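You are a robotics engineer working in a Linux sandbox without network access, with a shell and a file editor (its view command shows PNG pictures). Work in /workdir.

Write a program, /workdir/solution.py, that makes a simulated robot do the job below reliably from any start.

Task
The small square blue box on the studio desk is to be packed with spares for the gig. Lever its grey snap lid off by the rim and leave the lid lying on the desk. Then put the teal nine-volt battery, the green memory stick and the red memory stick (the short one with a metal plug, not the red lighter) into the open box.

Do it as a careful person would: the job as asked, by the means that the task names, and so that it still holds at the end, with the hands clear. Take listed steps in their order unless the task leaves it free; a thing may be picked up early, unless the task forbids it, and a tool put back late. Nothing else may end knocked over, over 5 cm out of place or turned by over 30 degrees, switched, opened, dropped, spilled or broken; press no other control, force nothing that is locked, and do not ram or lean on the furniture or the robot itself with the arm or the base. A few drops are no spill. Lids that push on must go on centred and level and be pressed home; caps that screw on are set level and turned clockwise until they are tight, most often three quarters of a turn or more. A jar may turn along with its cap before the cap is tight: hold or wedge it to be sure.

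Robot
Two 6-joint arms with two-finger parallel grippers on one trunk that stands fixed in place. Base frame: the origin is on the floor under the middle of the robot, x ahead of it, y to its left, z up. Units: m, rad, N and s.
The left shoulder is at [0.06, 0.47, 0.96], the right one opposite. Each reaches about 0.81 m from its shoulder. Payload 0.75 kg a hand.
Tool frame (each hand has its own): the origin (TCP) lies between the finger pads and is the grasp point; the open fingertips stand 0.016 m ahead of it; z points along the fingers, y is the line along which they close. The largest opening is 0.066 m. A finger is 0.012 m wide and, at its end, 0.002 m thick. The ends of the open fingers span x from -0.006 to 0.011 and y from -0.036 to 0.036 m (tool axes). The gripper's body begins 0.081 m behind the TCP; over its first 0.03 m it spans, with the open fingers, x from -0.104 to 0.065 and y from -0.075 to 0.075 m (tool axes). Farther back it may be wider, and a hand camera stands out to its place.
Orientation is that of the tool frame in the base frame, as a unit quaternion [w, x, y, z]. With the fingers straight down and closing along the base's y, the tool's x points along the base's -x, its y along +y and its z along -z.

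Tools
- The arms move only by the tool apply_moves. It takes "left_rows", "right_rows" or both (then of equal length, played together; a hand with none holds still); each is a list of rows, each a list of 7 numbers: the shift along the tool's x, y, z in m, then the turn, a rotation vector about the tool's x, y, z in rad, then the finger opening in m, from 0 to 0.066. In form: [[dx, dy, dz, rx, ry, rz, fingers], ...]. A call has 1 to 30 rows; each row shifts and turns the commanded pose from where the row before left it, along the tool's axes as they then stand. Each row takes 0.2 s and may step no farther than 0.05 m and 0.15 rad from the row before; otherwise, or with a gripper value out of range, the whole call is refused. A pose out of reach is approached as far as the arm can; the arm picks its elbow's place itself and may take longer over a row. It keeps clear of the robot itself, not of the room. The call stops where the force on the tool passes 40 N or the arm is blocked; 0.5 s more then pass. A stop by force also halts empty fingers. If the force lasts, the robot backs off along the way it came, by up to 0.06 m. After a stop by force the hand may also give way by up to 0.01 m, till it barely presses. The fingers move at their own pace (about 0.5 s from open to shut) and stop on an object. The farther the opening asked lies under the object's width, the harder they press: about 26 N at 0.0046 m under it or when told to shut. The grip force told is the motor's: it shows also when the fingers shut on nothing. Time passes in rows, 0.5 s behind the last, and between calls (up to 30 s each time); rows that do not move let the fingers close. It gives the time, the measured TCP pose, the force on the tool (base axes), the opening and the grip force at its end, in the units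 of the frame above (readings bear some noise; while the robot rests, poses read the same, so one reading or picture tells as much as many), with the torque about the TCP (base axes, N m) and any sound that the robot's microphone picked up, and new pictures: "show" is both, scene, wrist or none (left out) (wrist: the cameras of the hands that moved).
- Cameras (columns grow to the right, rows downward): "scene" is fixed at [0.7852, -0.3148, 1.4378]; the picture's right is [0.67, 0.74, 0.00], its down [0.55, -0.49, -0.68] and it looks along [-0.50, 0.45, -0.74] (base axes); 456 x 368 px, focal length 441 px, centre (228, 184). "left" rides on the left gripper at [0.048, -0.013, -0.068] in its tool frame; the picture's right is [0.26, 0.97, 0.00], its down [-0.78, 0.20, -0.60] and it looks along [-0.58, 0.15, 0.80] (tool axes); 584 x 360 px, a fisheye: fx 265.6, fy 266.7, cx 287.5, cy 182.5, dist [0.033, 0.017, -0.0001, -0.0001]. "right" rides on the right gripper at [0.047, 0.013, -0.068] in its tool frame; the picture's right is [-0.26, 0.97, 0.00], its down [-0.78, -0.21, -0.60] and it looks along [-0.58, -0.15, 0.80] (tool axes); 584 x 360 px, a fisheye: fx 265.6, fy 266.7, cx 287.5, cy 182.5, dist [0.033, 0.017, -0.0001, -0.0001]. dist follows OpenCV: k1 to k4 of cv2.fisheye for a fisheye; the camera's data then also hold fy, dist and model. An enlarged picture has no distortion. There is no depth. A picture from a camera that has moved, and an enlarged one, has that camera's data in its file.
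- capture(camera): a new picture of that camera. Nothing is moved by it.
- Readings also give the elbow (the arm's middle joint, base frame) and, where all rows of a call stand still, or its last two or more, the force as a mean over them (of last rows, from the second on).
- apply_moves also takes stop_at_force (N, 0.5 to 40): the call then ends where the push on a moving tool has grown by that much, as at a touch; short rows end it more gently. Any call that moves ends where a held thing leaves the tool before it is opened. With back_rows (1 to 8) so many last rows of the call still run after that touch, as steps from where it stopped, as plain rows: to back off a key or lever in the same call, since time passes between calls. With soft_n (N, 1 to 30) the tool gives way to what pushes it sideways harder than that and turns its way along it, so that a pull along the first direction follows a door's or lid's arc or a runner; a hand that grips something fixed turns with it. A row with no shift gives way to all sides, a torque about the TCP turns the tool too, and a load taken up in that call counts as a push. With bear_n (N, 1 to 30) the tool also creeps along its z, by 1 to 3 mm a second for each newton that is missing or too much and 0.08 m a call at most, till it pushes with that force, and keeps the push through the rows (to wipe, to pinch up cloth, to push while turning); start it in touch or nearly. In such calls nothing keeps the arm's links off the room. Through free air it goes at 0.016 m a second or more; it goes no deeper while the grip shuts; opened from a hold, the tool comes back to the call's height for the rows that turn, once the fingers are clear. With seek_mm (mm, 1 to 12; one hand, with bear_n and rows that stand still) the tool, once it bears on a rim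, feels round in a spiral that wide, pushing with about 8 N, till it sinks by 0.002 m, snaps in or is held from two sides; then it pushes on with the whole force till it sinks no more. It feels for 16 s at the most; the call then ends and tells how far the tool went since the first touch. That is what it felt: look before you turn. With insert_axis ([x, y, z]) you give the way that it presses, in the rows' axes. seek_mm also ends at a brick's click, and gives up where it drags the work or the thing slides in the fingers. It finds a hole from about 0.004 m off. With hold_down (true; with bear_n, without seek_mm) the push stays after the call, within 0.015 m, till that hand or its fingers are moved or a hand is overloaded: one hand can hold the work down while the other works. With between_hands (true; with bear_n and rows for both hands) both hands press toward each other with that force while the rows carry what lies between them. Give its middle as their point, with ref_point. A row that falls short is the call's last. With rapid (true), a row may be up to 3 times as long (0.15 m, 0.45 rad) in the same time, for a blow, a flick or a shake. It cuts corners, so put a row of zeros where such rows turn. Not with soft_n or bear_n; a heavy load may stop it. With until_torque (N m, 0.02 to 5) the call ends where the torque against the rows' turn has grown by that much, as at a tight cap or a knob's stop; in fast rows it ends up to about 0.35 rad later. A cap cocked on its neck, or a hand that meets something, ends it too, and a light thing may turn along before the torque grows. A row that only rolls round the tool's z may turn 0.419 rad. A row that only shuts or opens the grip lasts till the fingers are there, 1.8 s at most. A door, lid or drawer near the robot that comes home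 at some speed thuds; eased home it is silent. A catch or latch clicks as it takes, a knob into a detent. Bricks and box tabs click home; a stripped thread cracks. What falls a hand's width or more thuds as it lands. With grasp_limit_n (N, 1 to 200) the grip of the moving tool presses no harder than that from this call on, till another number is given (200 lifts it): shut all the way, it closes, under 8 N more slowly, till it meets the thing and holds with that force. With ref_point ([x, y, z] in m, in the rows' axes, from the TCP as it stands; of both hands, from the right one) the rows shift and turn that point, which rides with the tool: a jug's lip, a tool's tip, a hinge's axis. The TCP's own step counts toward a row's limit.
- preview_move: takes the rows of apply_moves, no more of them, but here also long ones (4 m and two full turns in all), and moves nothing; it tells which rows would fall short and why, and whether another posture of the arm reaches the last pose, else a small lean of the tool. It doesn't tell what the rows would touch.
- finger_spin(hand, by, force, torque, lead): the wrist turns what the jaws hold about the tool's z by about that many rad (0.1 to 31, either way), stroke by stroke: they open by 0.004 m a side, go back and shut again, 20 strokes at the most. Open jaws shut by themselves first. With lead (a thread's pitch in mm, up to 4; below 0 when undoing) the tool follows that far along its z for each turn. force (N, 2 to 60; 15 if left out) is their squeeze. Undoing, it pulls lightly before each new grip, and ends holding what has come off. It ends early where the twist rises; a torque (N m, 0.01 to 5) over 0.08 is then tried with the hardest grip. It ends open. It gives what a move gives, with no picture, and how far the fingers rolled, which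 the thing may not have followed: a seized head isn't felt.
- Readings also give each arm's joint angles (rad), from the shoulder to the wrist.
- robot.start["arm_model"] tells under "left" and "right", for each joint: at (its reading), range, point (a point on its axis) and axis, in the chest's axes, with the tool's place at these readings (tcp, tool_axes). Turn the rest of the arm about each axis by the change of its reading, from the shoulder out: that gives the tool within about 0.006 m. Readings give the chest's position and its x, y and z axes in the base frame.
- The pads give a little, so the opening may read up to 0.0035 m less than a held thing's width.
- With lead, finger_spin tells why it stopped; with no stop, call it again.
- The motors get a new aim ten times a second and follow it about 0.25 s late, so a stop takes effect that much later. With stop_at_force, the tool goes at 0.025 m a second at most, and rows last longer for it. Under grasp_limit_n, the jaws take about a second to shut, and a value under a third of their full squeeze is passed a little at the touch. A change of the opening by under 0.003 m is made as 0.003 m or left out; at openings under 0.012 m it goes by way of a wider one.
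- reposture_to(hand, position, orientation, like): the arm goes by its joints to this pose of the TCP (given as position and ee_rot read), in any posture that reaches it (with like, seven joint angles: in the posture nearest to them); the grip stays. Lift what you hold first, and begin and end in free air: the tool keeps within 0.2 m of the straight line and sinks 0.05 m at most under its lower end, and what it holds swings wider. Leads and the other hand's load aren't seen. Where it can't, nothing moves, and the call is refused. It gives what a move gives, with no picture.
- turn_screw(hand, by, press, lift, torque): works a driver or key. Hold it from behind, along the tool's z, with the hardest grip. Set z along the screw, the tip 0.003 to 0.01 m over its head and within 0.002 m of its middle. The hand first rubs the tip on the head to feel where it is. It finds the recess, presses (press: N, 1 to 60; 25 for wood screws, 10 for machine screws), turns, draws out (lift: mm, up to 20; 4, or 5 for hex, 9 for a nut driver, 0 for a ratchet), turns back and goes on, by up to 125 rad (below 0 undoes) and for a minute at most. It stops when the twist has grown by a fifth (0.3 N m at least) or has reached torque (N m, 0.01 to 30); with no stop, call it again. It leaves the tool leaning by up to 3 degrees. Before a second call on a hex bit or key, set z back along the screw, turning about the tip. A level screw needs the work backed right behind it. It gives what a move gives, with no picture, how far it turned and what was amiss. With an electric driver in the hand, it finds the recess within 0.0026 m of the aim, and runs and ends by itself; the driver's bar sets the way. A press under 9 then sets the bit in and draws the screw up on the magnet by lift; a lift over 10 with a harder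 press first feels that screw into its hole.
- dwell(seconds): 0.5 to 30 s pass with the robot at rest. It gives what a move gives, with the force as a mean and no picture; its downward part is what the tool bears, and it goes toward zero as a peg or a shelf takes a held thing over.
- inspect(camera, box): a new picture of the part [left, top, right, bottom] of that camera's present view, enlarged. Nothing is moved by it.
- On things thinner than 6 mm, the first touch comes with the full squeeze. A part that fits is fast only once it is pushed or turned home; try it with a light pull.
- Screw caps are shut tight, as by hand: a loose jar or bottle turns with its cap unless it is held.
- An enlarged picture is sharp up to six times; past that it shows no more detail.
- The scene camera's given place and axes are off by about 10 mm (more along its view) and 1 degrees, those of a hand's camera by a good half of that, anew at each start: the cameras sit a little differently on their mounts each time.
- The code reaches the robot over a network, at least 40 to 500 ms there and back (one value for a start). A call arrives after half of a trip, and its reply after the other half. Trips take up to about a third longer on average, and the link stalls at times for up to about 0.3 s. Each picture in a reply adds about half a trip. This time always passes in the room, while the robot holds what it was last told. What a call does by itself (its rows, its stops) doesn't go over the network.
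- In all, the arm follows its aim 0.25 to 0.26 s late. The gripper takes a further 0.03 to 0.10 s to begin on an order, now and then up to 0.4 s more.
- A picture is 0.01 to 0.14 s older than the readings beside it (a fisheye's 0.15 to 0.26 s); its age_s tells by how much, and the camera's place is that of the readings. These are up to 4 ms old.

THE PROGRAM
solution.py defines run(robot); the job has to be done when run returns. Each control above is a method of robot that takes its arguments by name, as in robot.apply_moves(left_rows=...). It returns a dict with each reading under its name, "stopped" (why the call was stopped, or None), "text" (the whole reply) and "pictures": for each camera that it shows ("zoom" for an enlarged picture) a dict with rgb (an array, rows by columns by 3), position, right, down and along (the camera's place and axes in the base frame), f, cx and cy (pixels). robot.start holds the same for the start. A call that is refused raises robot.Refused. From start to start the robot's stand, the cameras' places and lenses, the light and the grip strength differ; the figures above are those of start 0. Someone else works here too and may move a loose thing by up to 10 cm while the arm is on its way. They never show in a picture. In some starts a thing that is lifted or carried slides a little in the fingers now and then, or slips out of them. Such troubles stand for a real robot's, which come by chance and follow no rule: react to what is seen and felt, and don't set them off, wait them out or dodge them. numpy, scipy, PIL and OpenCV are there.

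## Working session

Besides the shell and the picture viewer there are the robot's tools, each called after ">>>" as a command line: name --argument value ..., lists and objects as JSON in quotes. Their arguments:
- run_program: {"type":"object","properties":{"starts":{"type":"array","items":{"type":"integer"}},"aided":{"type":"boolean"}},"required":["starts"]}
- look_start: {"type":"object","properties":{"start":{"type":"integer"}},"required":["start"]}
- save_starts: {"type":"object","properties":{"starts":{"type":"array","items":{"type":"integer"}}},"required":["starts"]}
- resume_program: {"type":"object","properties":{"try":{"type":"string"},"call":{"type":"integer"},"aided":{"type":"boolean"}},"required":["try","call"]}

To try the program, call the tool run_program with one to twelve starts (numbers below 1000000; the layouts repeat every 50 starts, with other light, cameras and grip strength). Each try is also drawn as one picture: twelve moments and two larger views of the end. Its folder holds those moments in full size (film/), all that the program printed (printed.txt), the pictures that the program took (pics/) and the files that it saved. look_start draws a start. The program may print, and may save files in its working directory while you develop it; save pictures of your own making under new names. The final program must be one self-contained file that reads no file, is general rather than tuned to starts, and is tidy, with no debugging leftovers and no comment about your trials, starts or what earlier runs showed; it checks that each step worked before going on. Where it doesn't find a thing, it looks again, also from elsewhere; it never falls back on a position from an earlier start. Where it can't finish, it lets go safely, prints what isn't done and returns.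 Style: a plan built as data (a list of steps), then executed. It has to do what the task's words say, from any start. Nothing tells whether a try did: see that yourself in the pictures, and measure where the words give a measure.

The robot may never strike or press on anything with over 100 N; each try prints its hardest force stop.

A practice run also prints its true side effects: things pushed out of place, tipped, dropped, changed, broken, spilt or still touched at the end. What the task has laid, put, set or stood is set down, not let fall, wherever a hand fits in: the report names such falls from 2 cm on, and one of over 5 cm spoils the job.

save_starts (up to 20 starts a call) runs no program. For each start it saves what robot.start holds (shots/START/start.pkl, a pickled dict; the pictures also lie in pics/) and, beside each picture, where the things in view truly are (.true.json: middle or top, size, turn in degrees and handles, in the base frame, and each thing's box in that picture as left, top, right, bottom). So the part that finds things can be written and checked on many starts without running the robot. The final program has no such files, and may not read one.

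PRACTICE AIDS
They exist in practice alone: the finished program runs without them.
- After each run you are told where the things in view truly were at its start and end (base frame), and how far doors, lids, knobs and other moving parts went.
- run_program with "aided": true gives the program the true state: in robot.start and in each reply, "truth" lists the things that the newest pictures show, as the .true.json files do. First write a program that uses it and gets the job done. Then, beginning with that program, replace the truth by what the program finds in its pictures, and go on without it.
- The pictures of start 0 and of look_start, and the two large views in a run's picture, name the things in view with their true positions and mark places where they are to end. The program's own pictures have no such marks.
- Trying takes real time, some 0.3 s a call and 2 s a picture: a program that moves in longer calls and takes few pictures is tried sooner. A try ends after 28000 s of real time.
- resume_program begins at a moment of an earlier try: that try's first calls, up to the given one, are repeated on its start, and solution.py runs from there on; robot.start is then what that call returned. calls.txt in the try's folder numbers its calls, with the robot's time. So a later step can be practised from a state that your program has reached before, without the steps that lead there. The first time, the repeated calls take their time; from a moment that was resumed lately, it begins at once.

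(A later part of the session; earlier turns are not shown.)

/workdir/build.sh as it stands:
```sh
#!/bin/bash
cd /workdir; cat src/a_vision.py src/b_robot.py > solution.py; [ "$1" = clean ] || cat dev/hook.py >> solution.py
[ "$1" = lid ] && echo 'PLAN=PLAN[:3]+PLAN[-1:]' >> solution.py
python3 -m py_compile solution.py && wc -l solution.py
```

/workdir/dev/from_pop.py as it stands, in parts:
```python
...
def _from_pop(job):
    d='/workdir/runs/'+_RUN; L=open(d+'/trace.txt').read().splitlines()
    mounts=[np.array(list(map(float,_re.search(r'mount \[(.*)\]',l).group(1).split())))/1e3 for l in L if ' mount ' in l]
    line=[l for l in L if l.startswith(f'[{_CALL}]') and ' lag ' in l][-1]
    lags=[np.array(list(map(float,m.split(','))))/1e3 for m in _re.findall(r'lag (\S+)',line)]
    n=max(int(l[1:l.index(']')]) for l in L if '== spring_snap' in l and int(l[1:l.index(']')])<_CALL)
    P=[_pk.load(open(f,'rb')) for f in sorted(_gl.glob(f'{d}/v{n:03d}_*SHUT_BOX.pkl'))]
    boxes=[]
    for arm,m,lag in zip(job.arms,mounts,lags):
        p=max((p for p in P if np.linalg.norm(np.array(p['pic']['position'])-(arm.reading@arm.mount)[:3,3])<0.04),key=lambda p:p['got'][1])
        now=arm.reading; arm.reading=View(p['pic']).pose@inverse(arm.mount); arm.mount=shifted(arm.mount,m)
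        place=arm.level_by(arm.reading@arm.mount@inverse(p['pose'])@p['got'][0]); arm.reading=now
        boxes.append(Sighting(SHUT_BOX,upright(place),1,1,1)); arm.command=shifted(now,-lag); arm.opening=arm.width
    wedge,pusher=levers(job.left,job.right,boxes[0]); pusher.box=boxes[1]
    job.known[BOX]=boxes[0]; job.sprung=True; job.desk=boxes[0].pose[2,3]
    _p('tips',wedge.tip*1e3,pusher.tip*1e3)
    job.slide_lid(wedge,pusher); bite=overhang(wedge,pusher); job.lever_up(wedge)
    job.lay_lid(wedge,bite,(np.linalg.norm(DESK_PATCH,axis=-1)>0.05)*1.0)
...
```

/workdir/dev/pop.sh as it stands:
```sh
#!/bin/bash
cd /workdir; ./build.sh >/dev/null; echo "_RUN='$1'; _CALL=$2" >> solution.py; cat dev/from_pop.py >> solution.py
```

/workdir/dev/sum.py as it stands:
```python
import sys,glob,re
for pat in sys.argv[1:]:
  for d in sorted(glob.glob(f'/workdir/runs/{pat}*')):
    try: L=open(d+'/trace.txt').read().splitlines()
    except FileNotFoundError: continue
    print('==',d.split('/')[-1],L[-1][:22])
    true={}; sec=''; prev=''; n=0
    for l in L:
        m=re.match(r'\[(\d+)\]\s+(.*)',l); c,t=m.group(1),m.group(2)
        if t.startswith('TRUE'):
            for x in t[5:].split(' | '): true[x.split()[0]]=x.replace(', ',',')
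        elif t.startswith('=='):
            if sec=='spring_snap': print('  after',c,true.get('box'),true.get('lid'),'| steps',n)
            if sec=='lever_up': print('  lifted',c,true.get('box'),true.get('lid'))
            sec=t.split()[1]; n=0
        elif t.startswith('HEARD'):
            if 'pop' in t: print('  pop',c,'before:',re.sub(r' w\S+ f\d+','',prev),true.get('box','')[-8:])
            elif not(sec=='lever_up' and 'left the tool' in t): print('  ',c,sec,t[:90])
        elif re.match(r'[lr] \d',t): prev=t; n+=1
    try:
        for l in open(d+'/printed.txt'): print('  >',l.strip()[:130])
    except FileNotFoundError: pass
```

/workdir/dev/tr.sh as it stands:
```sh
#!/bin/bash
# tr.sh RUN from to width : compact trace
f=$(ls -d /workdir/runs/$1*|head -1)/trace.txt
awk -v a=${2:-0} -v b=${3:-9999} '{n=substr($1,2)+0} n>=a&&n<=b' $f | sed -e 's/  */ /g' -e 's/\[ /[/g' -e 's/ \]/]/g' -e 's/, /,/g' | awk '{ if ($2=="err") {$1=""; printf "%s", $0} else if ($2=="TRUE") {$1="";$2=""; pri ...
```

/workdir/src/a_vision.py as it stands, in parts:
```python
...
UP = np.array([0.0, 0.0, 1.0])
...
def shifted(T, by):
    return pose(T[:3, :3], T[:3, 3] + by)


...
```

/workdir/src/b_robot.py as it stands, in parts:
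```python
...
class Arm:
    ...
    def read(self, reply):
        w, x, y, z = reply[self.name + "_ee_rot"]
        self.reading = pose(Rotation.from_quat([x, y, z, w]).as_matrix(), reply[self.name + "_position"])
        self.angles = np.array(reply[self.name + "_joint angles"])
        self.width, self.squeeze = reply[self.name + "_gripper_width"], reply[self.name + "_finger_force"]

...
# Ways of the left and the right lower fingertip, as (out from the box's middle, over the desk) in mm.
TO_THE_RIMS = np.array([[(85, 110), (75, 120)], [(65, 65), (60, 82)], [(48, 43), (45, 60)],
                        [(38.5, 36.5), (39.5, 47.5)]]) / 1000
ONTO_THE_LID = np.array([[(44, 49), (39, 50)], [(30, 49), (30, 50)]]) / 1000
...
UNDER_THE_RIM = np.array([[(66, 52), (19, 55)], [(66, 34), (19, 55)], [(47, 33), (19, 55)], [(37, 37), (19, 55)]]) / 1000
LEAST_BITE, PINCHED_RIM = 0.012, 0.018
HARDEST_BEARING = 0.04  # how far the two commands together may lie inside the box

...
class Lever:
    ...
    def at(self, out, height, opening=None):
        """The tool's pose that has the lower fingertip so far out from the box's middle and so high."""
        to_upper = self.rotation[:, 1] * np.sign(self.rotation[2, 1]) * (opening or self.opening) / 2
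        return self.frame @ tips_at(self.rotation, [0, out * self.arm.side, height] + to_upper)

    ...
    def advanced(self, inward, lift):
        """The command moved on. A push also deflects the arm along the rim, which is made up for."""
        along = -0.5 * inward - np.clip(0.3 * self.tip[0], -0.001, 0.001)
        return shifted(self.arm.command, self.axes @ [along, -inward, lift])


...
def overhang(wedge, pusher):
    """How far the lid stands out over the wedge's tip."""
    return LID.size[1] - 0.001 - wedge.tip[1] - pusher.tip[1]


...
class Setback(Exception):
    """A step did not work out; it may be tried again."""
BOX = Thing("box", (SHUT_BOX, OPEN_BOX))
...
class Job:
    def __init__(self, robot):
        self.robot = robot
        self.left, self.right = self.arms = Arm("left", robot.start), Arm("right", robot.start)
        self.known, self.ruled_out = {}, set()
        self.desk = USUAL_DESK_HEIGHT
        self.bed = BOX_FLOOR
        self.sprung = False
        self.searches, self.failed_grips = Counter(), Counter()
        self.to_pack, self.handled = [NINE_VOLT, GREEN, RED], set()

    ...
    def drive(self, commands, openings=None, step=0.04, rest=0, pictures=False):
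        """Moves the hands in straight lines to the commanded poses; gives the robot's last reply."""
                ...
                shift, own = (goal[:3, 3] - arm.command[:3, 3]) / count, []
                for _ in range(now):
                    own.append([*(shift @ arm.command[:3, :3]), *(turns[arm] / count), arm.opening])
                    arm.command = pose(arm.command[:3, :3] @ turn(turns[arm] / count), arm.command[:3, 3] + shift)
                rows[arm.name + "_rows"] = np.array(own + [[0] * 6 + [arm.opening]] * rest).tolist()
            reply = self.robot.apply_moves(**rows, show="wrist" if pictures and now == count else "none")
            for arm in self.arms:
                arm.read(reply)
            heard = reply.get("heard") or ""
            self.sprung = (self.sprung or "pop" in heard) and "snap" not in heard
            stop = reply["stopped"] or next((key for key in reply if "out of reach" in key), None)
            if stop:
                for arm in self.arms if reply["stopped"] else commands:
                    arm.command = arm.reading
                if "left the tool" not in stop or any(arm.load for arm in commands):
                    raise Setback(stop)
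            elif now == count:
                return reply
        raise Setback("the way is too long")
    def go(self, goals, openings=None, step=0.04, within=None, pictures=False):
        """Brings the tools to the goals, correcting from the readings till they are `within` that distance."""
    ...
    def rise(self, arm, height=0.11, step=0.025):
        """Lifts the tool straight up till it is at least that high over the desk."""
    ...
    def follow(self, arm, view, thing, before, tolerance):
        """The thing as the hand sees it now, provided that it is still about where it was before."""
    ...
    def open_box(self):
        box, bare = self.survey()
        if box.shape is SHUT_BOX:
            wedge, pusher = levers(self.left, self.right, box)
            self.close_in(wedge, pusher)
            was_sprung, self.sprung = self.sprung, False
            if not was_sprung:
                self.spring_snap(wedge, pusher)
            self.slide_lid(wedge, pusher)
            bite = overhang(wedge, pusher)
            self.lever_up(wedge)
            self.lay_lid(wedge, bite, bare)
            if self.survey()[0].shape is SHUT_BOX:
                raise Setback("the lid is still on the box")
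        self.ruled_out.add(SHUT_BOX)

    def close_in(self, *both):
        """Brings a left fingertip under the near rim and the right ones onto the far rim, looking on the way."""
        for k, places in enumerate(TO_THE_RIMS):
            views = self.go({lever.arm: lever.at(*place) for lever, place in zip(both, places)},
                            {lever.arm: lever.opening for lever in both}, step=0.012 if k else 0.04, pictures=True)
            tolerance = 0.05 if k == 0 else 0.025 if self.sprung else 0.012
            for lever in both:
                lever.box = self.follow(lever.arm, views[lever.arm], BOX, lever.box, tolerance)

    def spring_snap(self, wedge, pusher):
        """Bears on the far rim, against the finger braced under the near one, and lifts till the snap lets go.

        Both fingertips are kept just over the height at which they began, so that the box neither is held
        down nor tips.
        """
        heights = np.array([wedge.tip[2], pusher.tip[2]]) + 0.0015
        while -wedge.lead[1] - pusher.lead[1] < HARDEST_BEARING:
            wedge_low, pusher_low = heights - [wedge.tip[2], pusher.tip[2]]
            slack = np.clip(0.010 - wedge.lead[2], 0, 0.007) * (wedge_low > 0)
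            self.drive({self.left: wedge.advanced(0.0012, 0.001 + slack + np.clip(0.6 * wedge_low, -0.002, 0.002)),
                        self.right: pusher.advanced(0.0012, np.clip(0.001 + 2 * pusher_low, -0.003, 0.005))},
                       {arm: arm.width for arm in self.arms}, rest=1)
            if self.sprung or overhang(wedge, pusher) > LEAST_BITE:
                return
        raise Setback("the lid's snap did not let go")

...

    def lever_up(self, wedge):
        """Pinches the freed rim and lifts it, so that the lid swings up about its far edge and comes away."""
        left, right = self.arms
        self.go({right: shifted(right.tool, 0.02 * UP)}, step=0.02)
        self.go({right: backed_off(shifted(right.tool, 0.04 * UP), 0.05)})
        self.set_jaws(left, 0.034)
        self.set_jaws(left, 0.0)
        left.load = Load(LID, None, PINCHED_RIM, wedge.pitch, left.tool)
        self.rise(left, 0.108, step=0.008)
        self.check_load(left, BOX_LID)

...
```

>>> resume_program --try "062_start28" --call 24 --aided true

```text
start 28: the program ran to its end; ended at 74 s after 15 calls; force stops 0; side effects: none; picture: runs/065_start28/film.png
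truly, at the start (base frame, m): ear plug box middle [0.44, 0.03, 0.771], turned -90.0 degrees; nine volt battery middle [0.48, -0.19, 0.792], turned -90.0 degrees; memory stick middle [0.426, -0.13, 0.787], turned -90.0 degrees; memory stick middle [0.516, -0.12, 0.787], turned -90.0 degrees; ear plug box lid middle [0.44, 0.03, 0.803], turned -90.0 degrees; white adapter lead middle [0.515, -0.023, 0.759]; usb plug middle [0.516, -0.03, 0.754], turned 80.0 degrees; video adapter middle [0.57, 0.065, 0.755], turned 76.0 degrees; laptop lid middle [0.476, -0.241, 0.78], turned to -0.0 degrees (shut 0.0, open 103.0); loose usb cable middle [0.61, 0.081, 0.755]; jack plug middle [0.572, -0.044, 0.754], turned 13.0 degrees; laptop middle [0.483, -0.241, 0.761], turned -86.0 degrees; usb plug middle [0.627, 0.215, 0.754], turned -62.0 degrees; usb plug middle [0.624, -0.069, 0.754], turned 38.0 degrees; loose audio cable middle [0.702, 0.058, 0.763]; loose usb cable middle [0.703, 0.031, 0.758]
truly, at the end (base frame, m): ear plug box middle [0.445, 0.034, 0.771], turned -90.0 degrees; nine volt battery middle [0.48, -0.19, 0.792], turned -90.0 degrees; memory stick middle [0.426, -0.13, 0.787], turned -90.0 degrees; memory stick middle [0.516, -0.12, 0.787], turned -90.0 degrees; laptop lid middle [0.476, -0.241, 0.78], turned to -0.0 degrees (shut 0.0, open 103.0); laptop middle [0.483, -0.241, 0.761], turned -86.0 degrees; ear plug box lid middle [0.411, 0.103, 0.78], turned 93.0 degrees; kick fader middle [0.414, -0.548, 0.815], slid to -0.0 (shut 0.0, open 0.08); first f key middle [0.464, -0.574, 0.856], turned to -0.0 degrees (shut 0.0, open 4.0); snare fader middle [0.414, -0.583, 0.815], slid to -0.0 (shut 0.0, open 0.08); first f sharp key middle [0.484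, -0.586, 0.865], turned to -0.0 degrees (shut 0.0, open 6.0); first g key middle [0.46, -0.598, 0.855], turned to -0.0 degrees (shut 0.0, open 4.0); hats fader middle [0.414, -0.617, 0.815], slid to -0.0 (shut 0.0, open 0.08); first g sharp key middle [0.484, -0.609, 0.865], turned to -0.0 degrees (shut 0.0, open 6.0); first a key middle [0.46, -0.62, 0.855], turned to -0.0 degrees (shut 0.0, open 4.0); first a sharp key middle [0.484, -0.631, 0.865], turned to -0.0 degrees (shut 0.0, open 6.0)
truly, parts that move: laptop lid turns from 0 (shut) to 103 (open) degrees: -0 at the start, -0 to -0 on the way, -0 at the end; kick fader slides from 0 (shut) to 80 (open) mm: -0 at the start, -0 to -0 on the way, -0 at the end; first f key turns from 0 (shut) to 4 (open) degrees: -0 at the start, -0 to -0 on the way, -0 at the end; snare fader slides from 0 (shut) to 80 (open) mm: -0 at the start, -0 to -0 on the way, -0 at the end; first f sharp key turns from 0 (shut) to 6 (open) degrees: -0 at the start, -0 to -0 on the way, -0 at the end; first g key turns from 0 (shut) to 4 (open) degrees: -0 at the start, -0 to -0 on the way, -0 at the end; hats fader slides from 0 (shut) to 80 (open) mm: -0 at the start, -0 to -0 on the way, -0 at the end; first g sharp key turns from 0 (shut) to 6 (open) degrees: -0 at the start, -0 to -0 on the way, -0 at the end
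pop: the lid slipped from between the fingertips
leave the lid lying on the desk: the lid is not seen lying flat on the desk
leave the lid lying on the desk: the lid is not seen lying flat on the desk
Not done: pop; leave the lid lying on the desk
```

```bash
cd /workdir && dev/tr.sh 065_start28 0 20 190 | grep -v -e wide -e near
```

```text
[0] tips [2.4 34.5 43.7] [0.9 32.6 58.8]
[0] == slide_lid 
[0] == lift_off_lip 
  T  box [441,33,771] y-90 t0 | battery [480,-190,792] y-90 t0 | stick [426,-130,787] y-90 t0 | stick [516,-120,787] y-90 t0 | lid [441,33,805] y-89 t4
[1] l 452,83,824 lag -2,1,-15 w45.0 f0 F19 r 461,-19,826 lag 2,4,9 w18.5 f2 F10 err 0,3,-6 1,0,-0
  T  box [445,36,771] y-91 t0 | lid [446,36,806] y-90 t5
[2] l 453,71,826 lag 2,6,1 w45.4 f1 F17 r 465,-14,826 lag 4,-4,5 w18.4 f1 F21 err 1,5,-5 5,-4,0
  T  lid [448,38,817] y-90 t24
[3] l 454,68,846 lag -3,6,-21 w45.0 f0 F11 r 464,-12,846 lag -1,-6,-23 w18.0 f0 F9 err 2,2,-5 4,-1,-2
[3] == recover
  T  lid [448,37,818] y-91 t26
[4] l 455,68,850 lag 2,0,3 w45.0 f0 F6 r 466,-13,849 lag 3,-1,3 w40.0 f0 F7
  T  lid [448,79,817] y-91 t24
[5] l 454,112,848 lag -1,2,-16 w45.0 f0 F19 r 466,-52,851 lag -0,-2,-19 w40.0 f0 F21 err 0,5,-8 2,-4,-7
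  T  lid [449,103,820] y-45 t88
[6] l 455,113,880 lag -3,4,-18 w45.0 f0 F10 err 0,1,-3
  T  lid [449,113,819] y79 t104
[7] r 466,-52,884 lag -2,-3,-20 w40.0 f0 F14 err 0,0,0
[7] == survey
  T  lid [450,120,820] y83 t117
[8] r 303,-305,986 lag 4,-4,-11 w40.0 f0 F14 err 3,-5,-8
  T  box [445,34,771] y-90 t0 | lid [411,103,780] y93 t143
[9] l 383,68,959 lag -1,8,2 w59.9 f0 F22 err 1,4,1
[11] l 374,93,954 lag -1,4,-14 w59.9 f0 F21 err -1,9,-2
[11] == recover
[12] l 373,105,950 lag -2,6,-14 w59.9 f0 F21 err -3,9,-4
[12] == recover
[13] l 301,308,979 lag 4,5,-9 w59.9 f0 F15 err 1,8,-8
[13] cpu 7.283757929
```

```bash
cd /workdir && cat > dev/pops.py <<'E'
import sys,glob,re,numpy as np
V=lambda s:np.array(list(map(float,s.split(','))))
rows=[]
for pat in sys.argv[1:]:
  for d in sorted(glob.glob(f'/workdir/runs/{pat}*')):
    try: L=open(d+'/trace.txt').read().splitlines()
    except FileNotFoundError: continue
    true={}; hist=[]; err=None; on=False; dz=[]; popped=False
    for l in L:
        m=re.match(r'\[(\d+)\]\s+(.*)',l); c,t=m.group(1),m.group(2)
        if t.startswith('TRUE'):
            for x in t[5:].split(' | '):
                k=re.match(r'(\w+) \[(.*)\] y(\S+) t(\S+)',x); true[k.group(1)]=(V(k.group(2)),float(k.group(3)),float(k.group(4)))
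        elif t.startswith('err') and not on: err=[V(x) for x in t.split()[1:]]
        elif '== spring_snap' in t: on=True; first=last; hist=[]
        elif 'pop' in t and on: popped=True; pre=dict(true)
        elif re.match(r'l \d.* r \d',t):
            last=[(V(a),V(b)) for a,b in re.findall(r'[lr] (\S+) lag (\S+)',t)]
            if on:
                hist.append(last)
                if popped:
                    off=true['lid'][0]-true['box'][0]; p=hist[-2] if len(hist)>1 else first
                    hl=36.5+err[0][2]+p[0][0][2]-first[0][0][2]; hr=47.5+err[1][2]+p[1][0][2]-first[1][0][2]
                    rows.append((off[1],f"{d.split('/')[-1]:12s} off {off[1]:3.0f} steps {len(hist):2d} hl {hl:.0f} (+{p[0][0][2]-first[0][0][2]:.0f}) hr {hr:.0f} (+{p[1][0][2]-first[1][0][2]:.0f}) lagl {p[0][1]} lagr {p[1][1]} tilt {pre['box'][2]:.0f} boxy {pre['box'][0][:2]}"))
                    break
for _,r in sorted(rows): print(r.replace('. ',' ').replace('.]',']'))
E
python3 dev/pops.py 051 052 053 057 062 063
```

```text
052_start20  off   2 steps  9 hl 40 (+5) hr 52 (+1) lagl [-0  7 -8] lagr [  1  -9 -23] tilt 0 boxy [388  79]
052_start26  off   2 steps  9 hl 40 (+4) hr 54 (+3) lagl [ 0  8 -6] lagr [  2  -9 -24] tilt 3 boxy [388  79]
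062_start22  off   2 steps 10 hl 42 (+5) hr 52 (+2) lagl [ -0   8 -16] lagr [ -0  -9 -19] tilt 1 boxy [438  29]
052_start21  off   3 steps  9 hl 40 (+3) hr 54 (+3) lagl [ -2   8 -14] lagr [  3  -9 -22] tilt 2 boxy [441 129]
053_start26  off   3 steps 10 hl 40 (+5) hr 54 (+3) lagl [ 0  8 -4] lagr [  1  -9 -25] tilt 3 boxy [388  79]
062_start20  off   3 steps  8 hl 40 (+3) hr 56 (+4) lagl [-0  6 -8] lagr [  1  -8 -14] tilt 3 boxy [390  78]
057_start28  off   4 steps 11 hl 42 (+5) hr 60 (+8) lagl [ -2  11 -16] lagr [ -0 -10 -15] tilt 5 boxy [441  29]
062_start26  off   4 steps 12 hl 42 (+6) hr 58 (+7) lagl [ 2  9 -2] lagr [  3 -10 -14] tilt 5 boxy [390  80]
062_start28  off   4 steps 12 hl 42 (+5) hr 60 (+8) lagl [  1  12 -11] lagr [  1 -12 -15] tilt 5 boxy [443  29]
063_start28  off   4 steps 12 hl 42 (+6) hr 56 (+6) lagl [  2  11 -11] lagr [ -0 -12 -18] tilt 4 boxy [441  29]
052_start28  off   5 steps 12 hl 44 (+7) hr 58 (+6) lagl [  1  11 -11] lagr [  1 -12 -19] tilt 4 boxy [443  29]
057_start26  off   5 steps 10 hl 40 (+5) hr 56 (+4) lagl [-0  9 -5] lagr [  1  -9 -22] tilt 4 boxy [390  79]
052_start25  off   6 steps 11 hl 42 (+4) hr 62 (+10) lagl [ -1  12 -16] lagr [ 6 -9 -2] tilt 8 boxy [492 129]
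057_start20  off  10 steps  9 hl 40 (+4) hr 52 (+1) lagl [ -0   6 -12] lagr [  3  -9 -24] tilt 0 boxy [388  79]
051_start17  off  11 steps 10 hl 38 (+3) hr 56 (+5) lagl [ -1   8 -17] lagr [ -1  -8 -22] tilt 3 boxy [439  79]
052_start27  off  11 steps  7 hl 40 (+2) hr 54 (+3) lagl [  1   6 -12] lagr [  1  -7 -12] tilt 1 boxy [441 131]
063_start26  off  11 steps 10 hl 40 (+4) hr 54 (+3) lagl [ 0  9 -8] lagr [  1  -9 -24] tilt 2 boxy [387  79]
051_start14  off  13 steps 10 hl 40 (+4) hr 54 (+4) lagl [ -1   9 -14] lagr [ -1  -8 -20] tilt 3 boxy [390  80]
051_start15  off  13 steps  9 hl 40 (+4) hr 52 (+2) lagl [  0   7 -10] lagr [  2 -13 -24] tilt 1 boxy [439 129]
052_start29  off  13 steps 10 hl 38 (+3) hr 52 (+2) lagl [ -3  11 -18] lagr [  3  -8 -19] tilt 2 boxy [440  81]
063_start20  off  13 steps 10 hl 40 (+3) hr 52 (+2) lagl [  0   9 -11] lagr [  1  -9 -18] tilt 1 boxy [392  79]
053_start25  off  14 steps  8 hl 40 (+2) hr 54 (+4) lagl [ -4   8 -17] lagr [  2  -9 -14] tilt 3 boxy [489 131]
051_start12  off  15 steps 10 hl 40 (+3) hr 56 (+6) lagl [ -2   9 -20] lagr [ 4 -8 -9] tilt 3 boxy [491  80]
051_start16  off  15 steps 11 hl 40 (+5) hr 56 (+4) lagl [ -0   9 -17] lagr [ -2 -12 -26] tilt 3 boxy [439  29]
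052_start19  off  15 steps  9 hl 38 (+3) hr 54 (+3) lagl [ -1   8 -14] lagr [  5  -9 -12] tilt 2 boxy [490 130]
052_start22  off  15 steps 11 hl 42 (+6) hr 54 (+4) lagl [  0  10 -15] lagr [ -0 -11 -22] tilt 2 boxy [439  29]
052_start23  off  15 steps 10 hl 38 (+3) hr 54 (+4) lagl [  1   9 -17] lagr [  2  -8 -15] tilt 2 boxy [438  80]
052_start24  off  15 steps 10 hl 40 (+3) hr 56 (+5) lagl [ -2  11 -21] lagr [ 6 -8  2] tilt 4 boxy [492  82]
063_start22  off  16 steps 11 hl 40 (+4) hr 56 (+5) lagl [ -0  11 -19] lagr [ 1 -8 -9] tilt 3 boxy [441  29]
062_start19  off  17 steps 10 hl 40 (+2) hr 50 (+0) lagl [  2  12 -16] lagr [ 10 -12  -4] tilt 0 boxy [491 132]
062_start24  off  18 steps 11 hl 40 (+3) hr 58 (+7) lagl [ -1  11 -20] lagr [  3 -11 -17] tilt 6 boxy [492  80]
051_start13  off  21 steps 12 hl 38 (+3) hr 58 (+8) lagl [  1  12 -15] lagr [  6 -12 -10] tilt 6 boxy [491 129]
052_start18  off  21 steps 12 hl 40 (+3) hr 60 (+10) lagl [ -3  12 -21] lagr [ 8 -9 -8] tilt 8 boxy [490  80]
```

```bash
cd /workdir && sed -i 's/\[(38.5, 36.5), (39.5, 47.5)\]/[(38.5, 33), (39.5, 47.5)]/; s/\[(48, 43), (45, 60)\]/[(48, 41), (45, 60)]/' src/b_robot.py && grep -n "TO_THE_RIMS = " -A2 src/b_robot.py && sed -i 's/hl=36.5/hl=(36.5 if d.split("\/")[-1]<"066" else 33)/' dev/pops.py && ./build.sh lid
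```

```text
261:TO_THE_RIMS = np.array([[(85, 110), (75, 120)], [(65, 65), (60, 82)], [(48, 41), (45, 60)],
262-                        [(38.5, 33), (39.5, 47.5)]]) / 1000
263-ONTO_THE_LID = np.array([[(44, 49), (39, 50)], [(30, 49), (30, 50)]]) / 1000
1399 solution.py
```

>>> run_program --starts '[28,26,20,25]' --aided true

```text
start 28: the program ran to its end; ended at 72 s after 41 calls; force stops 0; side effects: none; picture: runs/066_start28/film.png
truly, at the start (base frame, m): ear plug box middle [0.44, 0.03, 0.771], turned -90.0 degrees; nine volt battery middle [0.48, -0.19, 0.792], turned -90.0 degrees; memory stick middle [0.426, -0.13, 0.787], turned -90.0 degrees; memory stick middle [0.516, -0.12, 0.787], turned -90.0 degrees; ear plug box lid middle [0.44, 0.03, 0.803], turned -90.0 degrees; white adapter lead middle [0.515, -0.023, 0.759]; usb plug middle [0.516, -0.03, 0.754], turned 80.0 degrees; video adapter middle [0.57, 0.065, 0.755], turned 76.0 degrees; laptop lid middle [0.476, -0.241, 0.78], turned to -0.0 degrees (shut 0.0, open 103.0); loose usb cable middle [0.61, 0.081, 0.755]; jack plug middle [0.572, -0.044, 0.754], turned 13.0 degrees; laptop middle [0.483, -0.241, 0.761], turned -86.0 degrees; usb plug middle [0.627, 0.215, 0.754], turned -62.0 degrees; usb plug middle [0.624, -0.069, 0.754], turned 38.0 degrees; loose audio cable middle [0.702, 0.058, 0.763]; loose usb cable middle [0.703, 0.031, 0.758]
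truly, at the end (base frame, m): ear plug box middle [0.442, 0.022, 0.771], turned -90.0 degrees; nine volt battery middle [0.48, -0.19, 0.792], turned -90.0 degrees; memory stick middle [0.426, -0.13, 0.787], turned -90.0 degrees; memory stick middle [0.516, -0.12, 0.787], turned -90.0 degrees; laptop lid middle [0.476, -0.241, 0.78], turned to -0.0 degrees (shut 0.0, open 103.0); laptop middle [0.483, -0.241, 0.761], turned -86.0 degrees; ear plug box lid middle [0.439, 0.15, 0.761], turned -94.0 degrees; kick fader middle [0.414, -0.548, 0.815], slid to -0.0 (shut 0.0, open 0.08); first f key middle [0.464, -0.574, 0.856], turned to -0.0 degrees (shut 0.0, open 4.0); snare fader middle [0.414, -0.583, 0.815], slid to -0.0 (shut 0.0, open 0.08); first f sharp key middle [0.484, -0.586, 0.865], turned to -0.0 degrees (shut 0.0, open 6.0); first g key middle [0.46, -0.598, 0.855], turned to -0.0 degrees (shut 0.0, open 4.0); first g sharp key middle [0.484, -0.609, 0.865], turned to -0.0 degrees (shut 0.0, open 6.0); hats fader middle [0.414, -0.617, 0.815], slid to -0.0 (shut 0.0, open 0.08); first a key middle [0.46, -0.62, 0.855], turned to -0.0 degrees (shut 0.0, open 4.0); first a sharp key middle [0.484, -0.631, 0.865], turned to -0.0 degrees (shut 0.0, open 6.0)
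truly, parts that move: laptop lid turns from 0 (shut) to 103 (open) degrees: -0 at the start, -0 to -0 on the way, -0 at the end; kick fader slides from 0 (shut) to 80 (open) mm: -0 at the start, -0 to -0 on the way, -0 at the end; first f key turns from 0 (shut) to 4 (open) degrees: -0 at the start, -0 to -0 on the way, -0 at the end; snare fader slides from 0 (shut) to 80 (open) mm: -0 at the start, -0 to -0 on the way, -0 at the end; first f sharp key turns from 0 (shut) to 6 (open) degrees: -0 at the start, -0 to -0 on the way, -0 at the end; first g key turns from 0 (shut) to 4 (open) degrees: -0 at the start, -0 to -0 on the way, -0 at the end; hats fader slides from 0 (shut) to 80 (open) mm: -0 at the start, -0 to -0 on the way, -0 at the end; first g sharp key turns from 0 (shut) to 6 (open) degrees: -0 at the start, -0 to -0 on the way, -0 at the end
Done.

start 26: the program ran to its end; ended at 76 s after 40 calls; force stops 0; side effects: none; picture: runs/066_start26/film.png
truly, at the start (base frame, m): ear plug box middle [0.39, 0.08, 0.771], turned -90.0 degrees; nine volt battery middle [0.43, -0.14, 0.792], turned -90.0 degrees; memory stick middle [0.376, -0.08, 0.787], turned -90.0 degrees; memory stick middle [0.466, -0.07, 0.787], turned -90.0 degrees; laptop lid middle [0.426, -0.191, 0.78], turned to -0.0 degrees (shut 0.0, open 103.0); laptop middle [0.433, -0.191, 0.761], turned -86.0 degrees; ear plug box lid middle [0.39, 0.08, 0.803], turned -90.0 degrees; white adapter lead middle [0.465, 0.027, 0.759]; usb plug middle [0.466, 0.02, 0.754], turned 80.0 degrees; jack plug middle [0.522, 0.006, 0.754], turned 13.0 degrees; usb plug middle [0.574, -0.019, 0.754], turned 38.0 degrees; video adapter middle [0.52, 0.115, 0.755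], turned 76.0 degrees; usb hub lead middle [0.628, -0.226, 0.754]; loose usb cable middle [0.56, 0.131, 0.755]; usb hub middle [0.666, -0.07, 0.76], turned -78.0 degrees; lighter middle [0.649, 0.032, 0.757], turned -164.0 degrees
truly, at the end (base frame, m): ear plug box middle [0.389, 0.074, 0.771], turned -89.0 degrees; nine volt battery middle [0.43, -0.14, 0.792], turned -90.0 degrees; memory stick middle [0.376, -0.08, 0.787], turned -90.0 degrees; memory stick middle [0.466, -0.07, 0.787], turned -90.0 degrees; ear plug box lid middle [0.39, 0.2, 0.761], turned -92.0 degrees; laptop lid middle [0.426, -0.191, 0.78], turned to -0.0 degrees (shut 0.0, open 103.0); kick fader middle [0.364, -0.498, 0.815], slid to -0.0 (shut 0.0, open 0.08); laptop middle [0.433, -0.191, 0.761], turned -86.0 degrees; first f key middle [0.414, -0.524, 0.856], turned to -0.0 degrees (shut 0.0, open 4.0); snare fader middle [0.364, -0.533, 0.815], slid to -0.0 (shut 0.0, open 0.08); red keyboard octave down button middle [0.525, -0.471, 0.88], slid to -0.0 (shut 0.0, open 0.002); first g key middle [0.41, -0.548, 0.855], turned to -0.0 degrees (shut 0.0, open 4.0); red keyboard arp button middle [0.525, -0.501, 0.88], slid to -0.0 (shut 0.0, open 0.002); first a key middle [0.41, -0.57, 0.855], turned to -0.0 degrees (shut 0.0, open 4.0); hats fader middle [0.364, -0.567, 0.815], slid to -0.0 (shut 0.0, open 0.08); first a sharp key middle [0.434, -0.581, 0.865], turned to -0.0 degrees (shut 0.0, open 6.0)
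truly, parts that move: laptop lid turns from 0 (shut) to 103 (open) degrees: -0 at the start, -0 to -0 on the way, -0 at the end; kick fader slides from 0 (shut) to 80 (open) mm: -0 at the start, -0 to -0 on the way, -0 at the end; first f key turns from 0 (shut) to 4 (open) degrees: -0 at the start, -0 to -0 on the way, -0 at the end; snare fader slides from 0 (shut) to 80 (open) mm: -0 at the start, -0 to -0 on the way, -0 at the end; first f sharp key turns from 0 (shut) to 6 (open) degrees: -0 at the start, -0 to -0 on the way, -0 at the end; first g key turns from 0 (shut) to 4 (open) degrees: -0 at the start, -0 to -0 on the way, -0 at the end; first g sharp key turns from 0 (shut) to 6 (open) degrees: -0 at the start, -0 to -0 on the way, -0 at the end; first a key turns from 0 (shut) to 4 (open) degrees: -0 at the start, -0 to -0 on the way, -0 at the end
Done.

start 20: the program ran to its end; ended at 70 s after 39 calls; force stops 0; side effects: none; picture: runs/066_start20/film.png
truly, at the start (base frame, m): ear plug box middle [0.39, 0.08, 0.771], turned -90.0 degrees; nine volt battery middle [0.43, -0.14, 0.792], turned -90.0 degrees; memory stick middle [0.376, -0.08, 0.787], turned -90.0 degrees; memory stick middle [0.466, -0.07, 0.787], turned -90.0 degrees; ear plug box lid middle [0.39, 0.08, 0.803], turned -90.0 degrees; laptop lid middle [0.426, -0.191, 0.78], turned to -0.0 degrees (shut 0.0, open 103.0); laptop middle [0.433, -0.191, 0.761], turned -86.0 degrees; white adapter lead middle [0.465, 0.027, 0.759]; usb plug middle [0.466, 0.02, 0.754], turned 80.0 degrees; jack plug middle [0.522, 0.006, 0.754], turned 13.0 degrees; video adapter middle [0.52, 0.115, 0.755], turned 76.0 degrees; usb plug middle [0.574, -0.019,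 0.754], turned 38.0 degrees; loose usb cable middle [0.56, 0.131, 0.755]; usb plug middle [0.577, 0.265, 0.754], turned -62.0 degrees; usb hub lead middle [0.628, -0.226, 0.754]; usb hub middle [0.666, -0.07, 0.76], turned -78.0 degrees
truly, at the end (base frame, m): ear plug box middle [0.39, 0.074, 0.771], turned -88.0 degrees; nine volt battery middle [0.43, -0.14, 0.792], turned -90.0 degrees; memory stick middle [0.376, -0.08, 0.787], turned -90.0 degrees; memory stick middle [0.466, -0.07, 0.787], turned -90.0 degrees; laptop lid middle [0.426, -0.191, 0.78], turned to -0.0 degrees (shut 0.0, open 103.0); ear plug box lid middle [0.405, 0.202, 0.761], turned -94.0 degrees; kick fader middle [0.364, -0.498, 0.815], slid to -0.0 (shut 0.0, open 0.08); first f key middle [0.414, -0.524, 0.856], turned to -0.0 degrees (shut 0.0, open 4.0); laptop middle [0.433, -0.191, 0.761], turned -86.0 degrees; snare fader middle [0.364, -0.533, 0.815], slid to -0.0 (shut 0.0, open 0.08); first f sharp key middle [0.434, -0.536, 0.865], turned to -0.0 degrees (shut 0.0, open 6.0); first g key middle [0.41, -0.548, 0.855], turned to -0.0 degrees (shut 0.0, open 4.0); first g sharp key middle [0.434, -0.559, 0.865], turned to -0.0 degrees (shut 0.0, open 6.0); first a key middle [0.41, -0.57, 0.855], turned to -0.0 degrees (shut 0.0, open 4.0); hats fader middle [0.364, -0.567, 0.815], slid to -0.0 (shut 0.0, open 0.08); first a sharp key middle [0.434, -0.581, 0.865], turned to -0.0 degrees (shut 0.0, open 6.0)
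truly, parts that move: laptop lid turns from 0 (shut) to 103 (open) degrees: -0 at the start, -0 to -0 on the way, -0 at the end; kick fader slides from 0 (shut) to 80 (open) mm: -0 at the start, -0 to -0 on the way, -0 at the end; first f key turns from 0 (shut) to 4 (open) degrees: -0 at the start, -0 to -0 on the way, -0 at the end; snare fader slides from 0 (shut) to 80 (open) mm: -0 at the start, -0 to -0 on the way, -0 at the end; first f sharp key turns from 0 (shut) to 6 (open) degrees: -0 at the start, -0 to -0 on the way, -0 at the end; first g key turns from 0 (shut) to 4 (open) degrees: -0 at the start, -0 to -0 on the way, -0 at the end; first g sharp key turns from 0 (shut) to 6 (open) degrees: -0 at the start, -0 to -0 on the way, -0 at the end; first a key turns from 0 (shut) to 4 (open) degrees: -0 at the start, -0 to -0 on the way, -0 at the end
Done.

start 25: the program ran to its end; ended at 414 s after 146 calls; force stops 0; side effects: pick tub tipped; pick tub was pushed out of place; picture: runs/066_start25/film.png
truly, at the start (base frame, m): ear plug box middle [0.49, 0.13, 0.771], turned -90.0 degrees; nine volt battery middle [0.53, -0.09, 0.792], turned -90.0 degrees; memory stick middle [0.476, -0.03, 0.787], turned -90.0 degrees; memory stick middle [0.566, -0.02, 0.787], turned -90.0 degrees; laptop lid middle [0.526, -0.141, 0.78], turned to -0.0 degrees (shut 0.0, open 103.0); ear plug box lid middle [0.49, 0.13, 0.803], turned -90.0 degrees; laptop middle [0.533, -0.141, 0.761], turned -86.0 degrees; white adapter lead middle [0.565, 0.077, 0.759]; usb plug middle [0.566, 0.07, 0.754], turned 80.0 degrees; jack plug middle [0.622, 0.056, 0.754], turned 13.0 degrees; video adapter middle [0.62, 0.165, 0.755], turned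 76.0 degrees; loose usb cable middle [0.66, 0.181, 0.755]; usb plug middle [0.677, 0.315, 0.754], turned -62.0 degrees; usb plug middle [0.674, 0.031, 0.754], turned 38.0 degrees; kick fader middle [0.464, -0.448, 0.815], slid to -0.0 (shut 0.0, open 0.08)
truly, at the end (base frame, m): ear plug box middle [0.505, 0.187, 0.785], turned -97.0 degrees; nine volt battery middle [0.53, -0.09, 0.792], turned -90.0 degrees; memory stick middle [0.476, -0.03, 0.787], turned -90.0 degrees; memory stick middle [0.566, -0.02, 0.787], turned -90.0 degrees; ear plug box lid middle [0.491, 0.259, 0.761], turned -102.0 degrees; first g key middle [0.51, -0.498, 0.855], turned to -0.0 degrees (shut 0.0, open 4.0); first a key middle [0.51, -0.52, 0.855], turned to -0.0 degrees (shut 0.0, open 4.0); laptop lid middle [0.526, -0.141, 0.78], turned to -0.0 degrees (shut 0.0, open 103.0); first b key middle [0.515, -0.544, 0.856], turned to -0.0 degrees (shut 0.0, open 4.0); first a sharp key middle [0.534, -0.531, 0.865], turned to -0.0 degrees (shut 0.0, open 6.0); laptop middle [0.533, -0.141, 0.761], turned -86.0 degrees; red keyboard octave down button middle [0.625, -0.421, 0.88], slid to -0.0 (shut 0.0, open 0.002); second c key middle [0.515, -0.564, 0.856], turned to -0.0 degrees (shut 0.0, open 4.0); red keyboard arp button middle [0.625, -0.451, 0.88], slid to -0.0 (shut 0.0, open 0.002); second c sharp key middle [0.535, -0.576, 0.865], turned to -0.0 degrees (shut 0.0, open 6.0); red keyboard hold button middle [0.626, -0.481, 0.88], slid to -0.0 (shut 0.0, open 0.002)
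truly, parts that move: laptop lid turns from 0 (shut) to 103 (open) degrees: -0 at the start, -0 to -0 on the way, -0 at the end; kick fader slides from 0 (shut) to 80 (open) mm: -0 at the start, -0 to -0 on the way, -0 at the end; snare fader slides from 0 (shut) to 80 (open) mm: -0 at the start, -0 to -0 on the way, -0 at the end; first f key turns from 0 (shut) to 4 (open) degrees: -0 at the start, -0 to -0 on the way, -0 at the end; first g key turns from 0 (shut) to 4 (open) degrees: -0 at the start, -0 to -0 on the way, -0 at the end; hats fader slides from 0 (shut) to 80 (open) mm: -0 at the start, -0 to -0 on the way, -0 at the end; first a key turns from 0 (shut) to 4 (open) degrees: -0 at the start, -0 to -0 on the way, -0 at the end; bass fader slides from 0 (shut) to 80 (open) mm: -0 at the start, -0 to -0 on the way, -0 at the end
lever the lid off: the box is not where it was
lever the lid off: the box is nowhere in sight
lever the lid off: the box is nowhere in sight
lever the lid off: the box is nowhere in sight
lever the lid off: the box is nowhere in sight
lever the lid off: the box is nowhere in sight
lever the lid off: the box is nowhere in sight
lever the lid off: the box is nowhere in sight
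Not done: lever the lid off; leave the lid lying on the desk
```

```bash
cd /workdir && python3 dev/pops.py 066; python3 dev/sum.py 066 | grep -v pop
```

```text
066_start20  off  11 steps  9 hl 38 (+4) hr 52 (+2) lagl [ -1   7 -11] lagr [  2  -9 -22] tilt 1 boxy [389  79]
066_start26  off  15 steps 11 hl 38 (+4) hr 58 (+7) lagl [-0 10 -6] lagr [  3  -8 -10] tilt 7 boxy [390  79]
066_start28  off  16 steps 12 hl 38 (+5) hr 58 (+7) lagl [ -2  11 -15] lagr [  2 -12 -12] tilt 6 boxy [442  29]
066_start25  off  18 steps 12 hl 37 (+6) hr 64 (+14) lagl [ -6  11 -14] lagr [ 6 -8  3] tilt 12 boxy [490 131]
== 066_start20 [39] cpu 11.107070018
  after 21 box [388,73,771] y-89 t0 lid [388,84,805] y-90 t3 | steps 9
  lifted 27 box [390,74,771] y-88 t0 lid [393,79,842] y-89 t32
  > Done.
== 066_start25 [146] cpu 135.08261081
  after 24 box [491,125,771] y-88 t0 lid [491,143,807] y-97 t6 | steps 12
  lifted 29 box [488,135,771] y-92 t0 lid [488,140,827] y-110 t40
   34 lay_lid HEARD None stopped in row 5 (left hand): the held thing left the tool; the commanded pose 
  > lever the lid off: the box is not where it was
  > lever the lid off: the box is nowhere in sight
  > lever the lid off: the box is nowhere in sight
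  > lever the lid off: the box is nowhere in sight
  > lever the lid off: the box is nowhere in sight
  > lever the lid off: the box is nowhere in sight
  > lever the lid off: the box is nowhere in sight
  > lever the lid off: the box is nowhere in sight
  > Not done: lever the lid off; leave the lid lying on the desk
== 066_start26 [40] cpu 11.5292754170
  after 23 box [389,74,771] y-89 t0 lid [388,89,807] y-90 t6 | steps 11
  lifted 28 box [389,74,771] y-89 t0 lid [389,79,838] y-91 t32
  > Done.
== 066_start28 [41] cpu 14.915395446
  after 24 box [441,23,771] y-88 t0 lid [441,39,807] y-90 t6 | steps 12
  lifted 29 box [442,22,771] y-90 t0 lid [442,28,836] y-95 t33
  > Done.
```

```bash
cd /workdir && dev/tr.sh 066_start25 11 38 190 | grep -v -e wide -e near; dev/tr.sh 053_start25 20 34 190 | grep -v -e wide -e near
```

```text
[11] l 512,187,825 lag 1,0,2 w45.1 f0 F8 r 489,81,823 lag 0,-2,4 w17.9 f0 F20 err 3,-2,-2 -0,0,0
  T  box [490,131,771] y-90 t0 | lid [490,131,803] y-90 t0
[12] l 503,180,816 lag 1,1,8 w45.1 f0 F6 r 490,86,814 lag 2,-1,8 w18.4 f0 F26 err -5,1,-2 1,1,3
[12] == spring_snap 
  T  box [490,132,771] y-90 t0 | lid [490,132,803] y-90 t0
[13] l 501,180,815 lag -1,2,-2 w45.1 f0 F10 r 490,87,814 lag 2,-3,0 w18.4 f1 F10
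[14] l 498,180,814 lag -4,3,-13 w45.1 f0 F16 r 489,86,814 lag 2,-4,-4 w18.6 f1 F11
  T  box [489,132,771] y-90 t0 | lid [489,131,803] y-90 t0
[15] l 498,180,817 lag -5,4,-13 w45.1 f0 F16 r 489,87,814 lag 2,-5,-8 w18.4 f1 F4
  T  lid [489,132,803] y-90 t0
[16] l 498,179,817 lag -6,4,-15 w45.1 f0 F9 r 488,86,814 lag 2,-6,-13 w18.6 f2 F3
  T  box [487,132,771] y-90 t0 | lid [487,132,803] y-90 t0
[17] l 497,178,818 lag -7,4,-15 w45.1 f0 F10 r 486,86,814 lag 1,-8,-17 w18.4 f1 F5
  T  box [486,132,771] y-90 t0 | lid [486,132,803] y-90 t0
[18] l 498,178,819 lag -7,6,-16 w45.1 f0 F9 r 485,87,815 lag -1,-8,-20 w18.2 f0 F9
  T  box [486,132,773] y-89 t3 | lid [486,133,805] y-89 t3
[19] l 498,177,819 lag -8,6,-16 w45.3 f1 F10 r 486,88,818 lag -0,-8,-19 w18.2 f1 F15
  T  box [487,131,776] y-88 t8 | lid [487,136,808] y-88 t8
[20] l 498,178,819 lag -8,8,-16 w45.5 f1 F10 r 488,91,823 lag 2,-7,-11 w18.4 f0 F20
  T  box [488,131,776] y-88 t9 | lid [488,136,808] y-88 t9
[21] l 499,178,820 lag -7,9,-16 w45.5 f1 F12 r 489,91,825 lag 3,-7,-6 w18.4 f2 F21
  T  box [490,131,778] y-88 t12 | lid [490,138,810] y-88 t12
[22] l 501,178,820 lag -6,10,-15 w45.8 f2 F11 r 490,93,828 lag 4,-7,0 w18.4 f1 F26
  T  box [490,131,779] y-88 t12 | lid [491,138,810] y-88 t12
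[23] l 502,178,822 lag -6,11,-14 w46.2 f3 F13 r 491,93,828 lag 6,-8,3 w18.6 f1 F30
[24] HEARD pop None
  T  box [491,125,771] y-88 t0 | lid [491,143,807] y-97 t6
[24] l 501,170,825 lag -7,5,-10 w45.1 f0 F8 r 483,99,823 lag -1,-4,1 w17.9 f0 F25
[24] == slide_lid 
[24] == lever_up 
  T  box [491,124,771] y-88 t0 | lid [490,143,807] y-98 t8
[25] r 483,98,844 lag -2,-7,-30 w17.9 f0 F19 err 0,-1,1
  T  lid [491,142,807] y-98 t9
[26] r 459,67,912 lag -1,1,-23 w17.9 f0 F24 err -1,-0,-4
  T  box [491,120,771] y-88 t0 | lid [490,136,808] y-100 t12
[27] l 502,170,826 lag -6,4,-8 w34.0 f0 F5
  T  box [491,124,771] y-91 t0 | lid [491,133,813] y-107 t30
[28] l 505,165,836 lag -3,0,2 w19.6 f27 F4
  T  box [488,135,771] y-92 t0 | lid [488,140,827] y-110 t40
[29] l 501,168,854 lag -4,2,-14 w16.3 f27 F19 err -4,2,-5
[29] == lay_lid 
  T  box [493,196,771] y-83 t0 | lid [489,252,827] y-111 t41
[30] l 501,280,852 lag -3,-1,-11 w16.1 f27 F18 err -2,0,-2
  T  lid [495,248,816] y-113 t29
[31] l 510,278,835 lag 8,-2,33 w18.6 f27 F33 err 7,-1,29
  T  box [493,194,771] y-83 t0 | lid [491,248,806] y-110 t9
[32] l 506,280,818 lag 3,-1,16 w32.0 f10 F16
  T  box [496,188,771] y-83 t0 | lid [493,246,797] y-108 t14
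[33] l 506,278,803 lag 4,0,23 w47.1 f12 F27 err 3,1,15
[34] HEARD None stopped in row 5 (left hand): the held thing left the tool; the commanded pose is now the measured one
  T  box [505,187,785] y-97 t90 | lid [491,259,761] y-102 t0
[35] l 500,323,785 lag -0,-7,5 w44.9 f0 F8 err 1,-4,-3
[36] l 497,350,810 lag -2,-1,-10 w45.8 f0 F18 err -0,2,-3
[36] == survey
[37] r 302,-300,992 lag 3,2,0 w17.9 f0 F14 err 2,-0,1
[38] l 499,351,872 lag -1,-0,-11 w45.8 f0 F12 err 3,1,1

[20] HEARD pop None
  T  box [490,127,771] y-89 t0 | lid [486,141,805] y-101 t9
[20] l 504,173,827 lag -6,5,-17 w45.1 f0 r 484,96,824 lag -1,-3,-5 w17.9 f0
[20] == slide_lid 
  T  box [491,127,771] y-89 t0 | lid [488,141,805] y-104 t7
[21] l 509,174,825 lag -4,-0,4 w63.9 f0 r 488,94,813 lag -3,-1,1 w17.9 f0 err 0,0,1 -1,-1,-0
  T  box [492,133,771] y-89 t0 | lid [488,148,804] y-103 t4
[22] r 491,102,813 lag 2,-3,3 w18.2 f0 err 1,-2,-0
  T  box [493,128,771] y-90 t0 | lid [490,148,806] y-105 t9
[23] l 511,175,825 lag -2,1,4 w45.1 f0
[23] == lever_up 
  T  box [492,129,771] y-91 t0 | lid [489,149,806] y-103 t10
[24] r 490,104,836 lag -3,-5,-27 w17.9 f0 err -1,2,3
  T  box [492,128,771] y-91 t0 | lid [490,149,806] y-103 t10
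[25] r 465,72,903 lag -2,-0,-23 w17.9 f0 err -2,-1,-4
  T  box [492,125,771] y-90 t0 | lid [490,143,807] y-103 t15
[26] l 511,175,825 lag -2,1,4 w34.0 f0
  T  box [489,130,771] y-97 t0 | lid [490,143,810] y-115 t32
[27] l 514,173,830 lag 0,-2,8 w20.0 f27
  T  box [487,139,771] y-100 t0 | lid [489,150,830] y-121 t40
[28] l 511,174,854 lag -3,1,-14 w16.1 f27 err -2,2,-5
[28] == lay_lid 
  T  box [490,166,771] y-89 t0 | lid [481,256,832] y-122 t40
[29] l 503,280,854 lag -2,0,-10 w16.1 f27 err -0,1,1
  T  lid [477,255,789] y-123 t40
[30] l 500,279,810 lag -3,1,7 w16.1 f27 err -3,-0,3
  T  lid [473,258,782] y-121 t43
[31] l 500,279,808 lag -3,1,5 w30.1 f0
  T  lid [476,264,773] y-117 t21
[32] l 502,278,788 lag -3,2,5 w45.1 f0 err -2,1,-1
  T  lid [473,272,761] y-110 t0
[33] l 501,327,787 lag -3,-2,-11 w45.1 f0 err 1,-0,-2
[34] l 498,348,814 lag -3,-1,-10 w45.1 f0 err -0,1,0
[34] == check_lid
[34] == survey
```

```bash
cd /workdir && cp src/b_robot.py dev/b_robot_066.py && python3 - <<'E'
p='src/b_robot.py'; s=open(p).read()
def rep(a,b):
    global s
    assert s.count(a)==1,(s.count(a),a)
    s=s.replace(a,b)
a=s.index('ONTO_THE_LID = '); b=s.index('LEAST_BITE, PINCHED_RIM')
s=s[:a]+s[b:]
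rep('[(38.5, 33), (39.5, 47.5)]','[(38.5, 32), (39.5, 47.5)]')
rep('        self.sprung = False\n','')
rep('''            heard = reply.get("heard") or ""
            self.sprung = (self.sprung or "pop" in heard) and "snap" not in heard
''','')
rep('''            was_sprung, self.sprung = self.sprung, False
            if not was_sprung:
                self.spring_snap(wedge, pusher)
            self.slide_lid(wedge, pusher)
            bite = overhang(wedge, pusher)
''','''            self.spring_snap(wedge, pusher)
            bite = self.slide_lid(wedge, pusher)
''')
rep('''            tolerance = 0.05 if k == 0 else 0.025 if self.sprung else 0.012
            for lever in both:
                lever.box = self.follow(lever.arm, views[lever.arm], BOX, lever.box, tolerance)
''','''            for lever in both:
                lever.box = self.follow(lever.arm, views[lever.arm], BOX, lever.box, 0.018 if k else 0.05)
''')
a=s.index('            self.drive({self.left: wedge.advanced'); b=s.index('    def lever_up')
s=s[:a]+'''            wedge_lift = 0.001 + slack + np.clip(0.6 * wedge_low, -0.002, 0.002)
            pusher_lift = np.clip(0.001 + 2 * pusher_low, -0.005, 0.005)
            reply = self.drive({self.left: wedge.advanced(0.0012, wedge_lift),
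                                self.right: pusher.advanced(0.0012, pusher_lift)},
                               {arm: arm.width for arm in self.arms}, rest=1)
            if "pop" in (reply.get("heard") or "") or overhang(wedge, pusher) > LEAST_BITE:
                return
        raise Setback("the lid's snap did not let go")

    def slide_lid(self, wedge, pusher):
        """Pushes the sprung lid on till it stands out far enough over the left fingertip; gives how far."""
        for _ in range(5):
            bite = overhang(wedge, pusher)
            if bite > LEAST_BITE:
                return bite
            if bite < 0.006:
                break
            self.drive({self.right: pusher.advanced(0.003, 0)}, rest=1)
        raise Setback("the lid did not come off its lip")

'''+s[b:]
rep('''        self.rise(left, 0.108, step=0.008)
''','''        self.go({left: shifted(left.tool, (wedge.at(0, CARRIED_RIM, left.width) - left.tool)[2, 3] * UP)},
                step=0.008, within=0.006)
''')
rep('LEAST_BITE, PINCHED_RIM = 0.012, 0.018','LEAST_BITE, PINCHED_RIM = 0.012, 0.018\nCARRIED_RIM = 0.1  # the height at which the hanging lid\'s lowest corner clears the box')
open(p,'w').write(s)
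h=open('dev/from_pop.py').read()
h=h.replace("job.slide_lid(wedge,pusher); bite=overhang(wedge,pusher);","bite=job.slide_lid(wedge,pusher);")
open('dev/from_pop.py','w').write(h)
E
sed -i 's/else 33)/else 33 if d.split("\/")[-1]<"067" else 32)/' dev/pops.py; dev/pop.sh 062_start28 24
```

```text
(no output)
```

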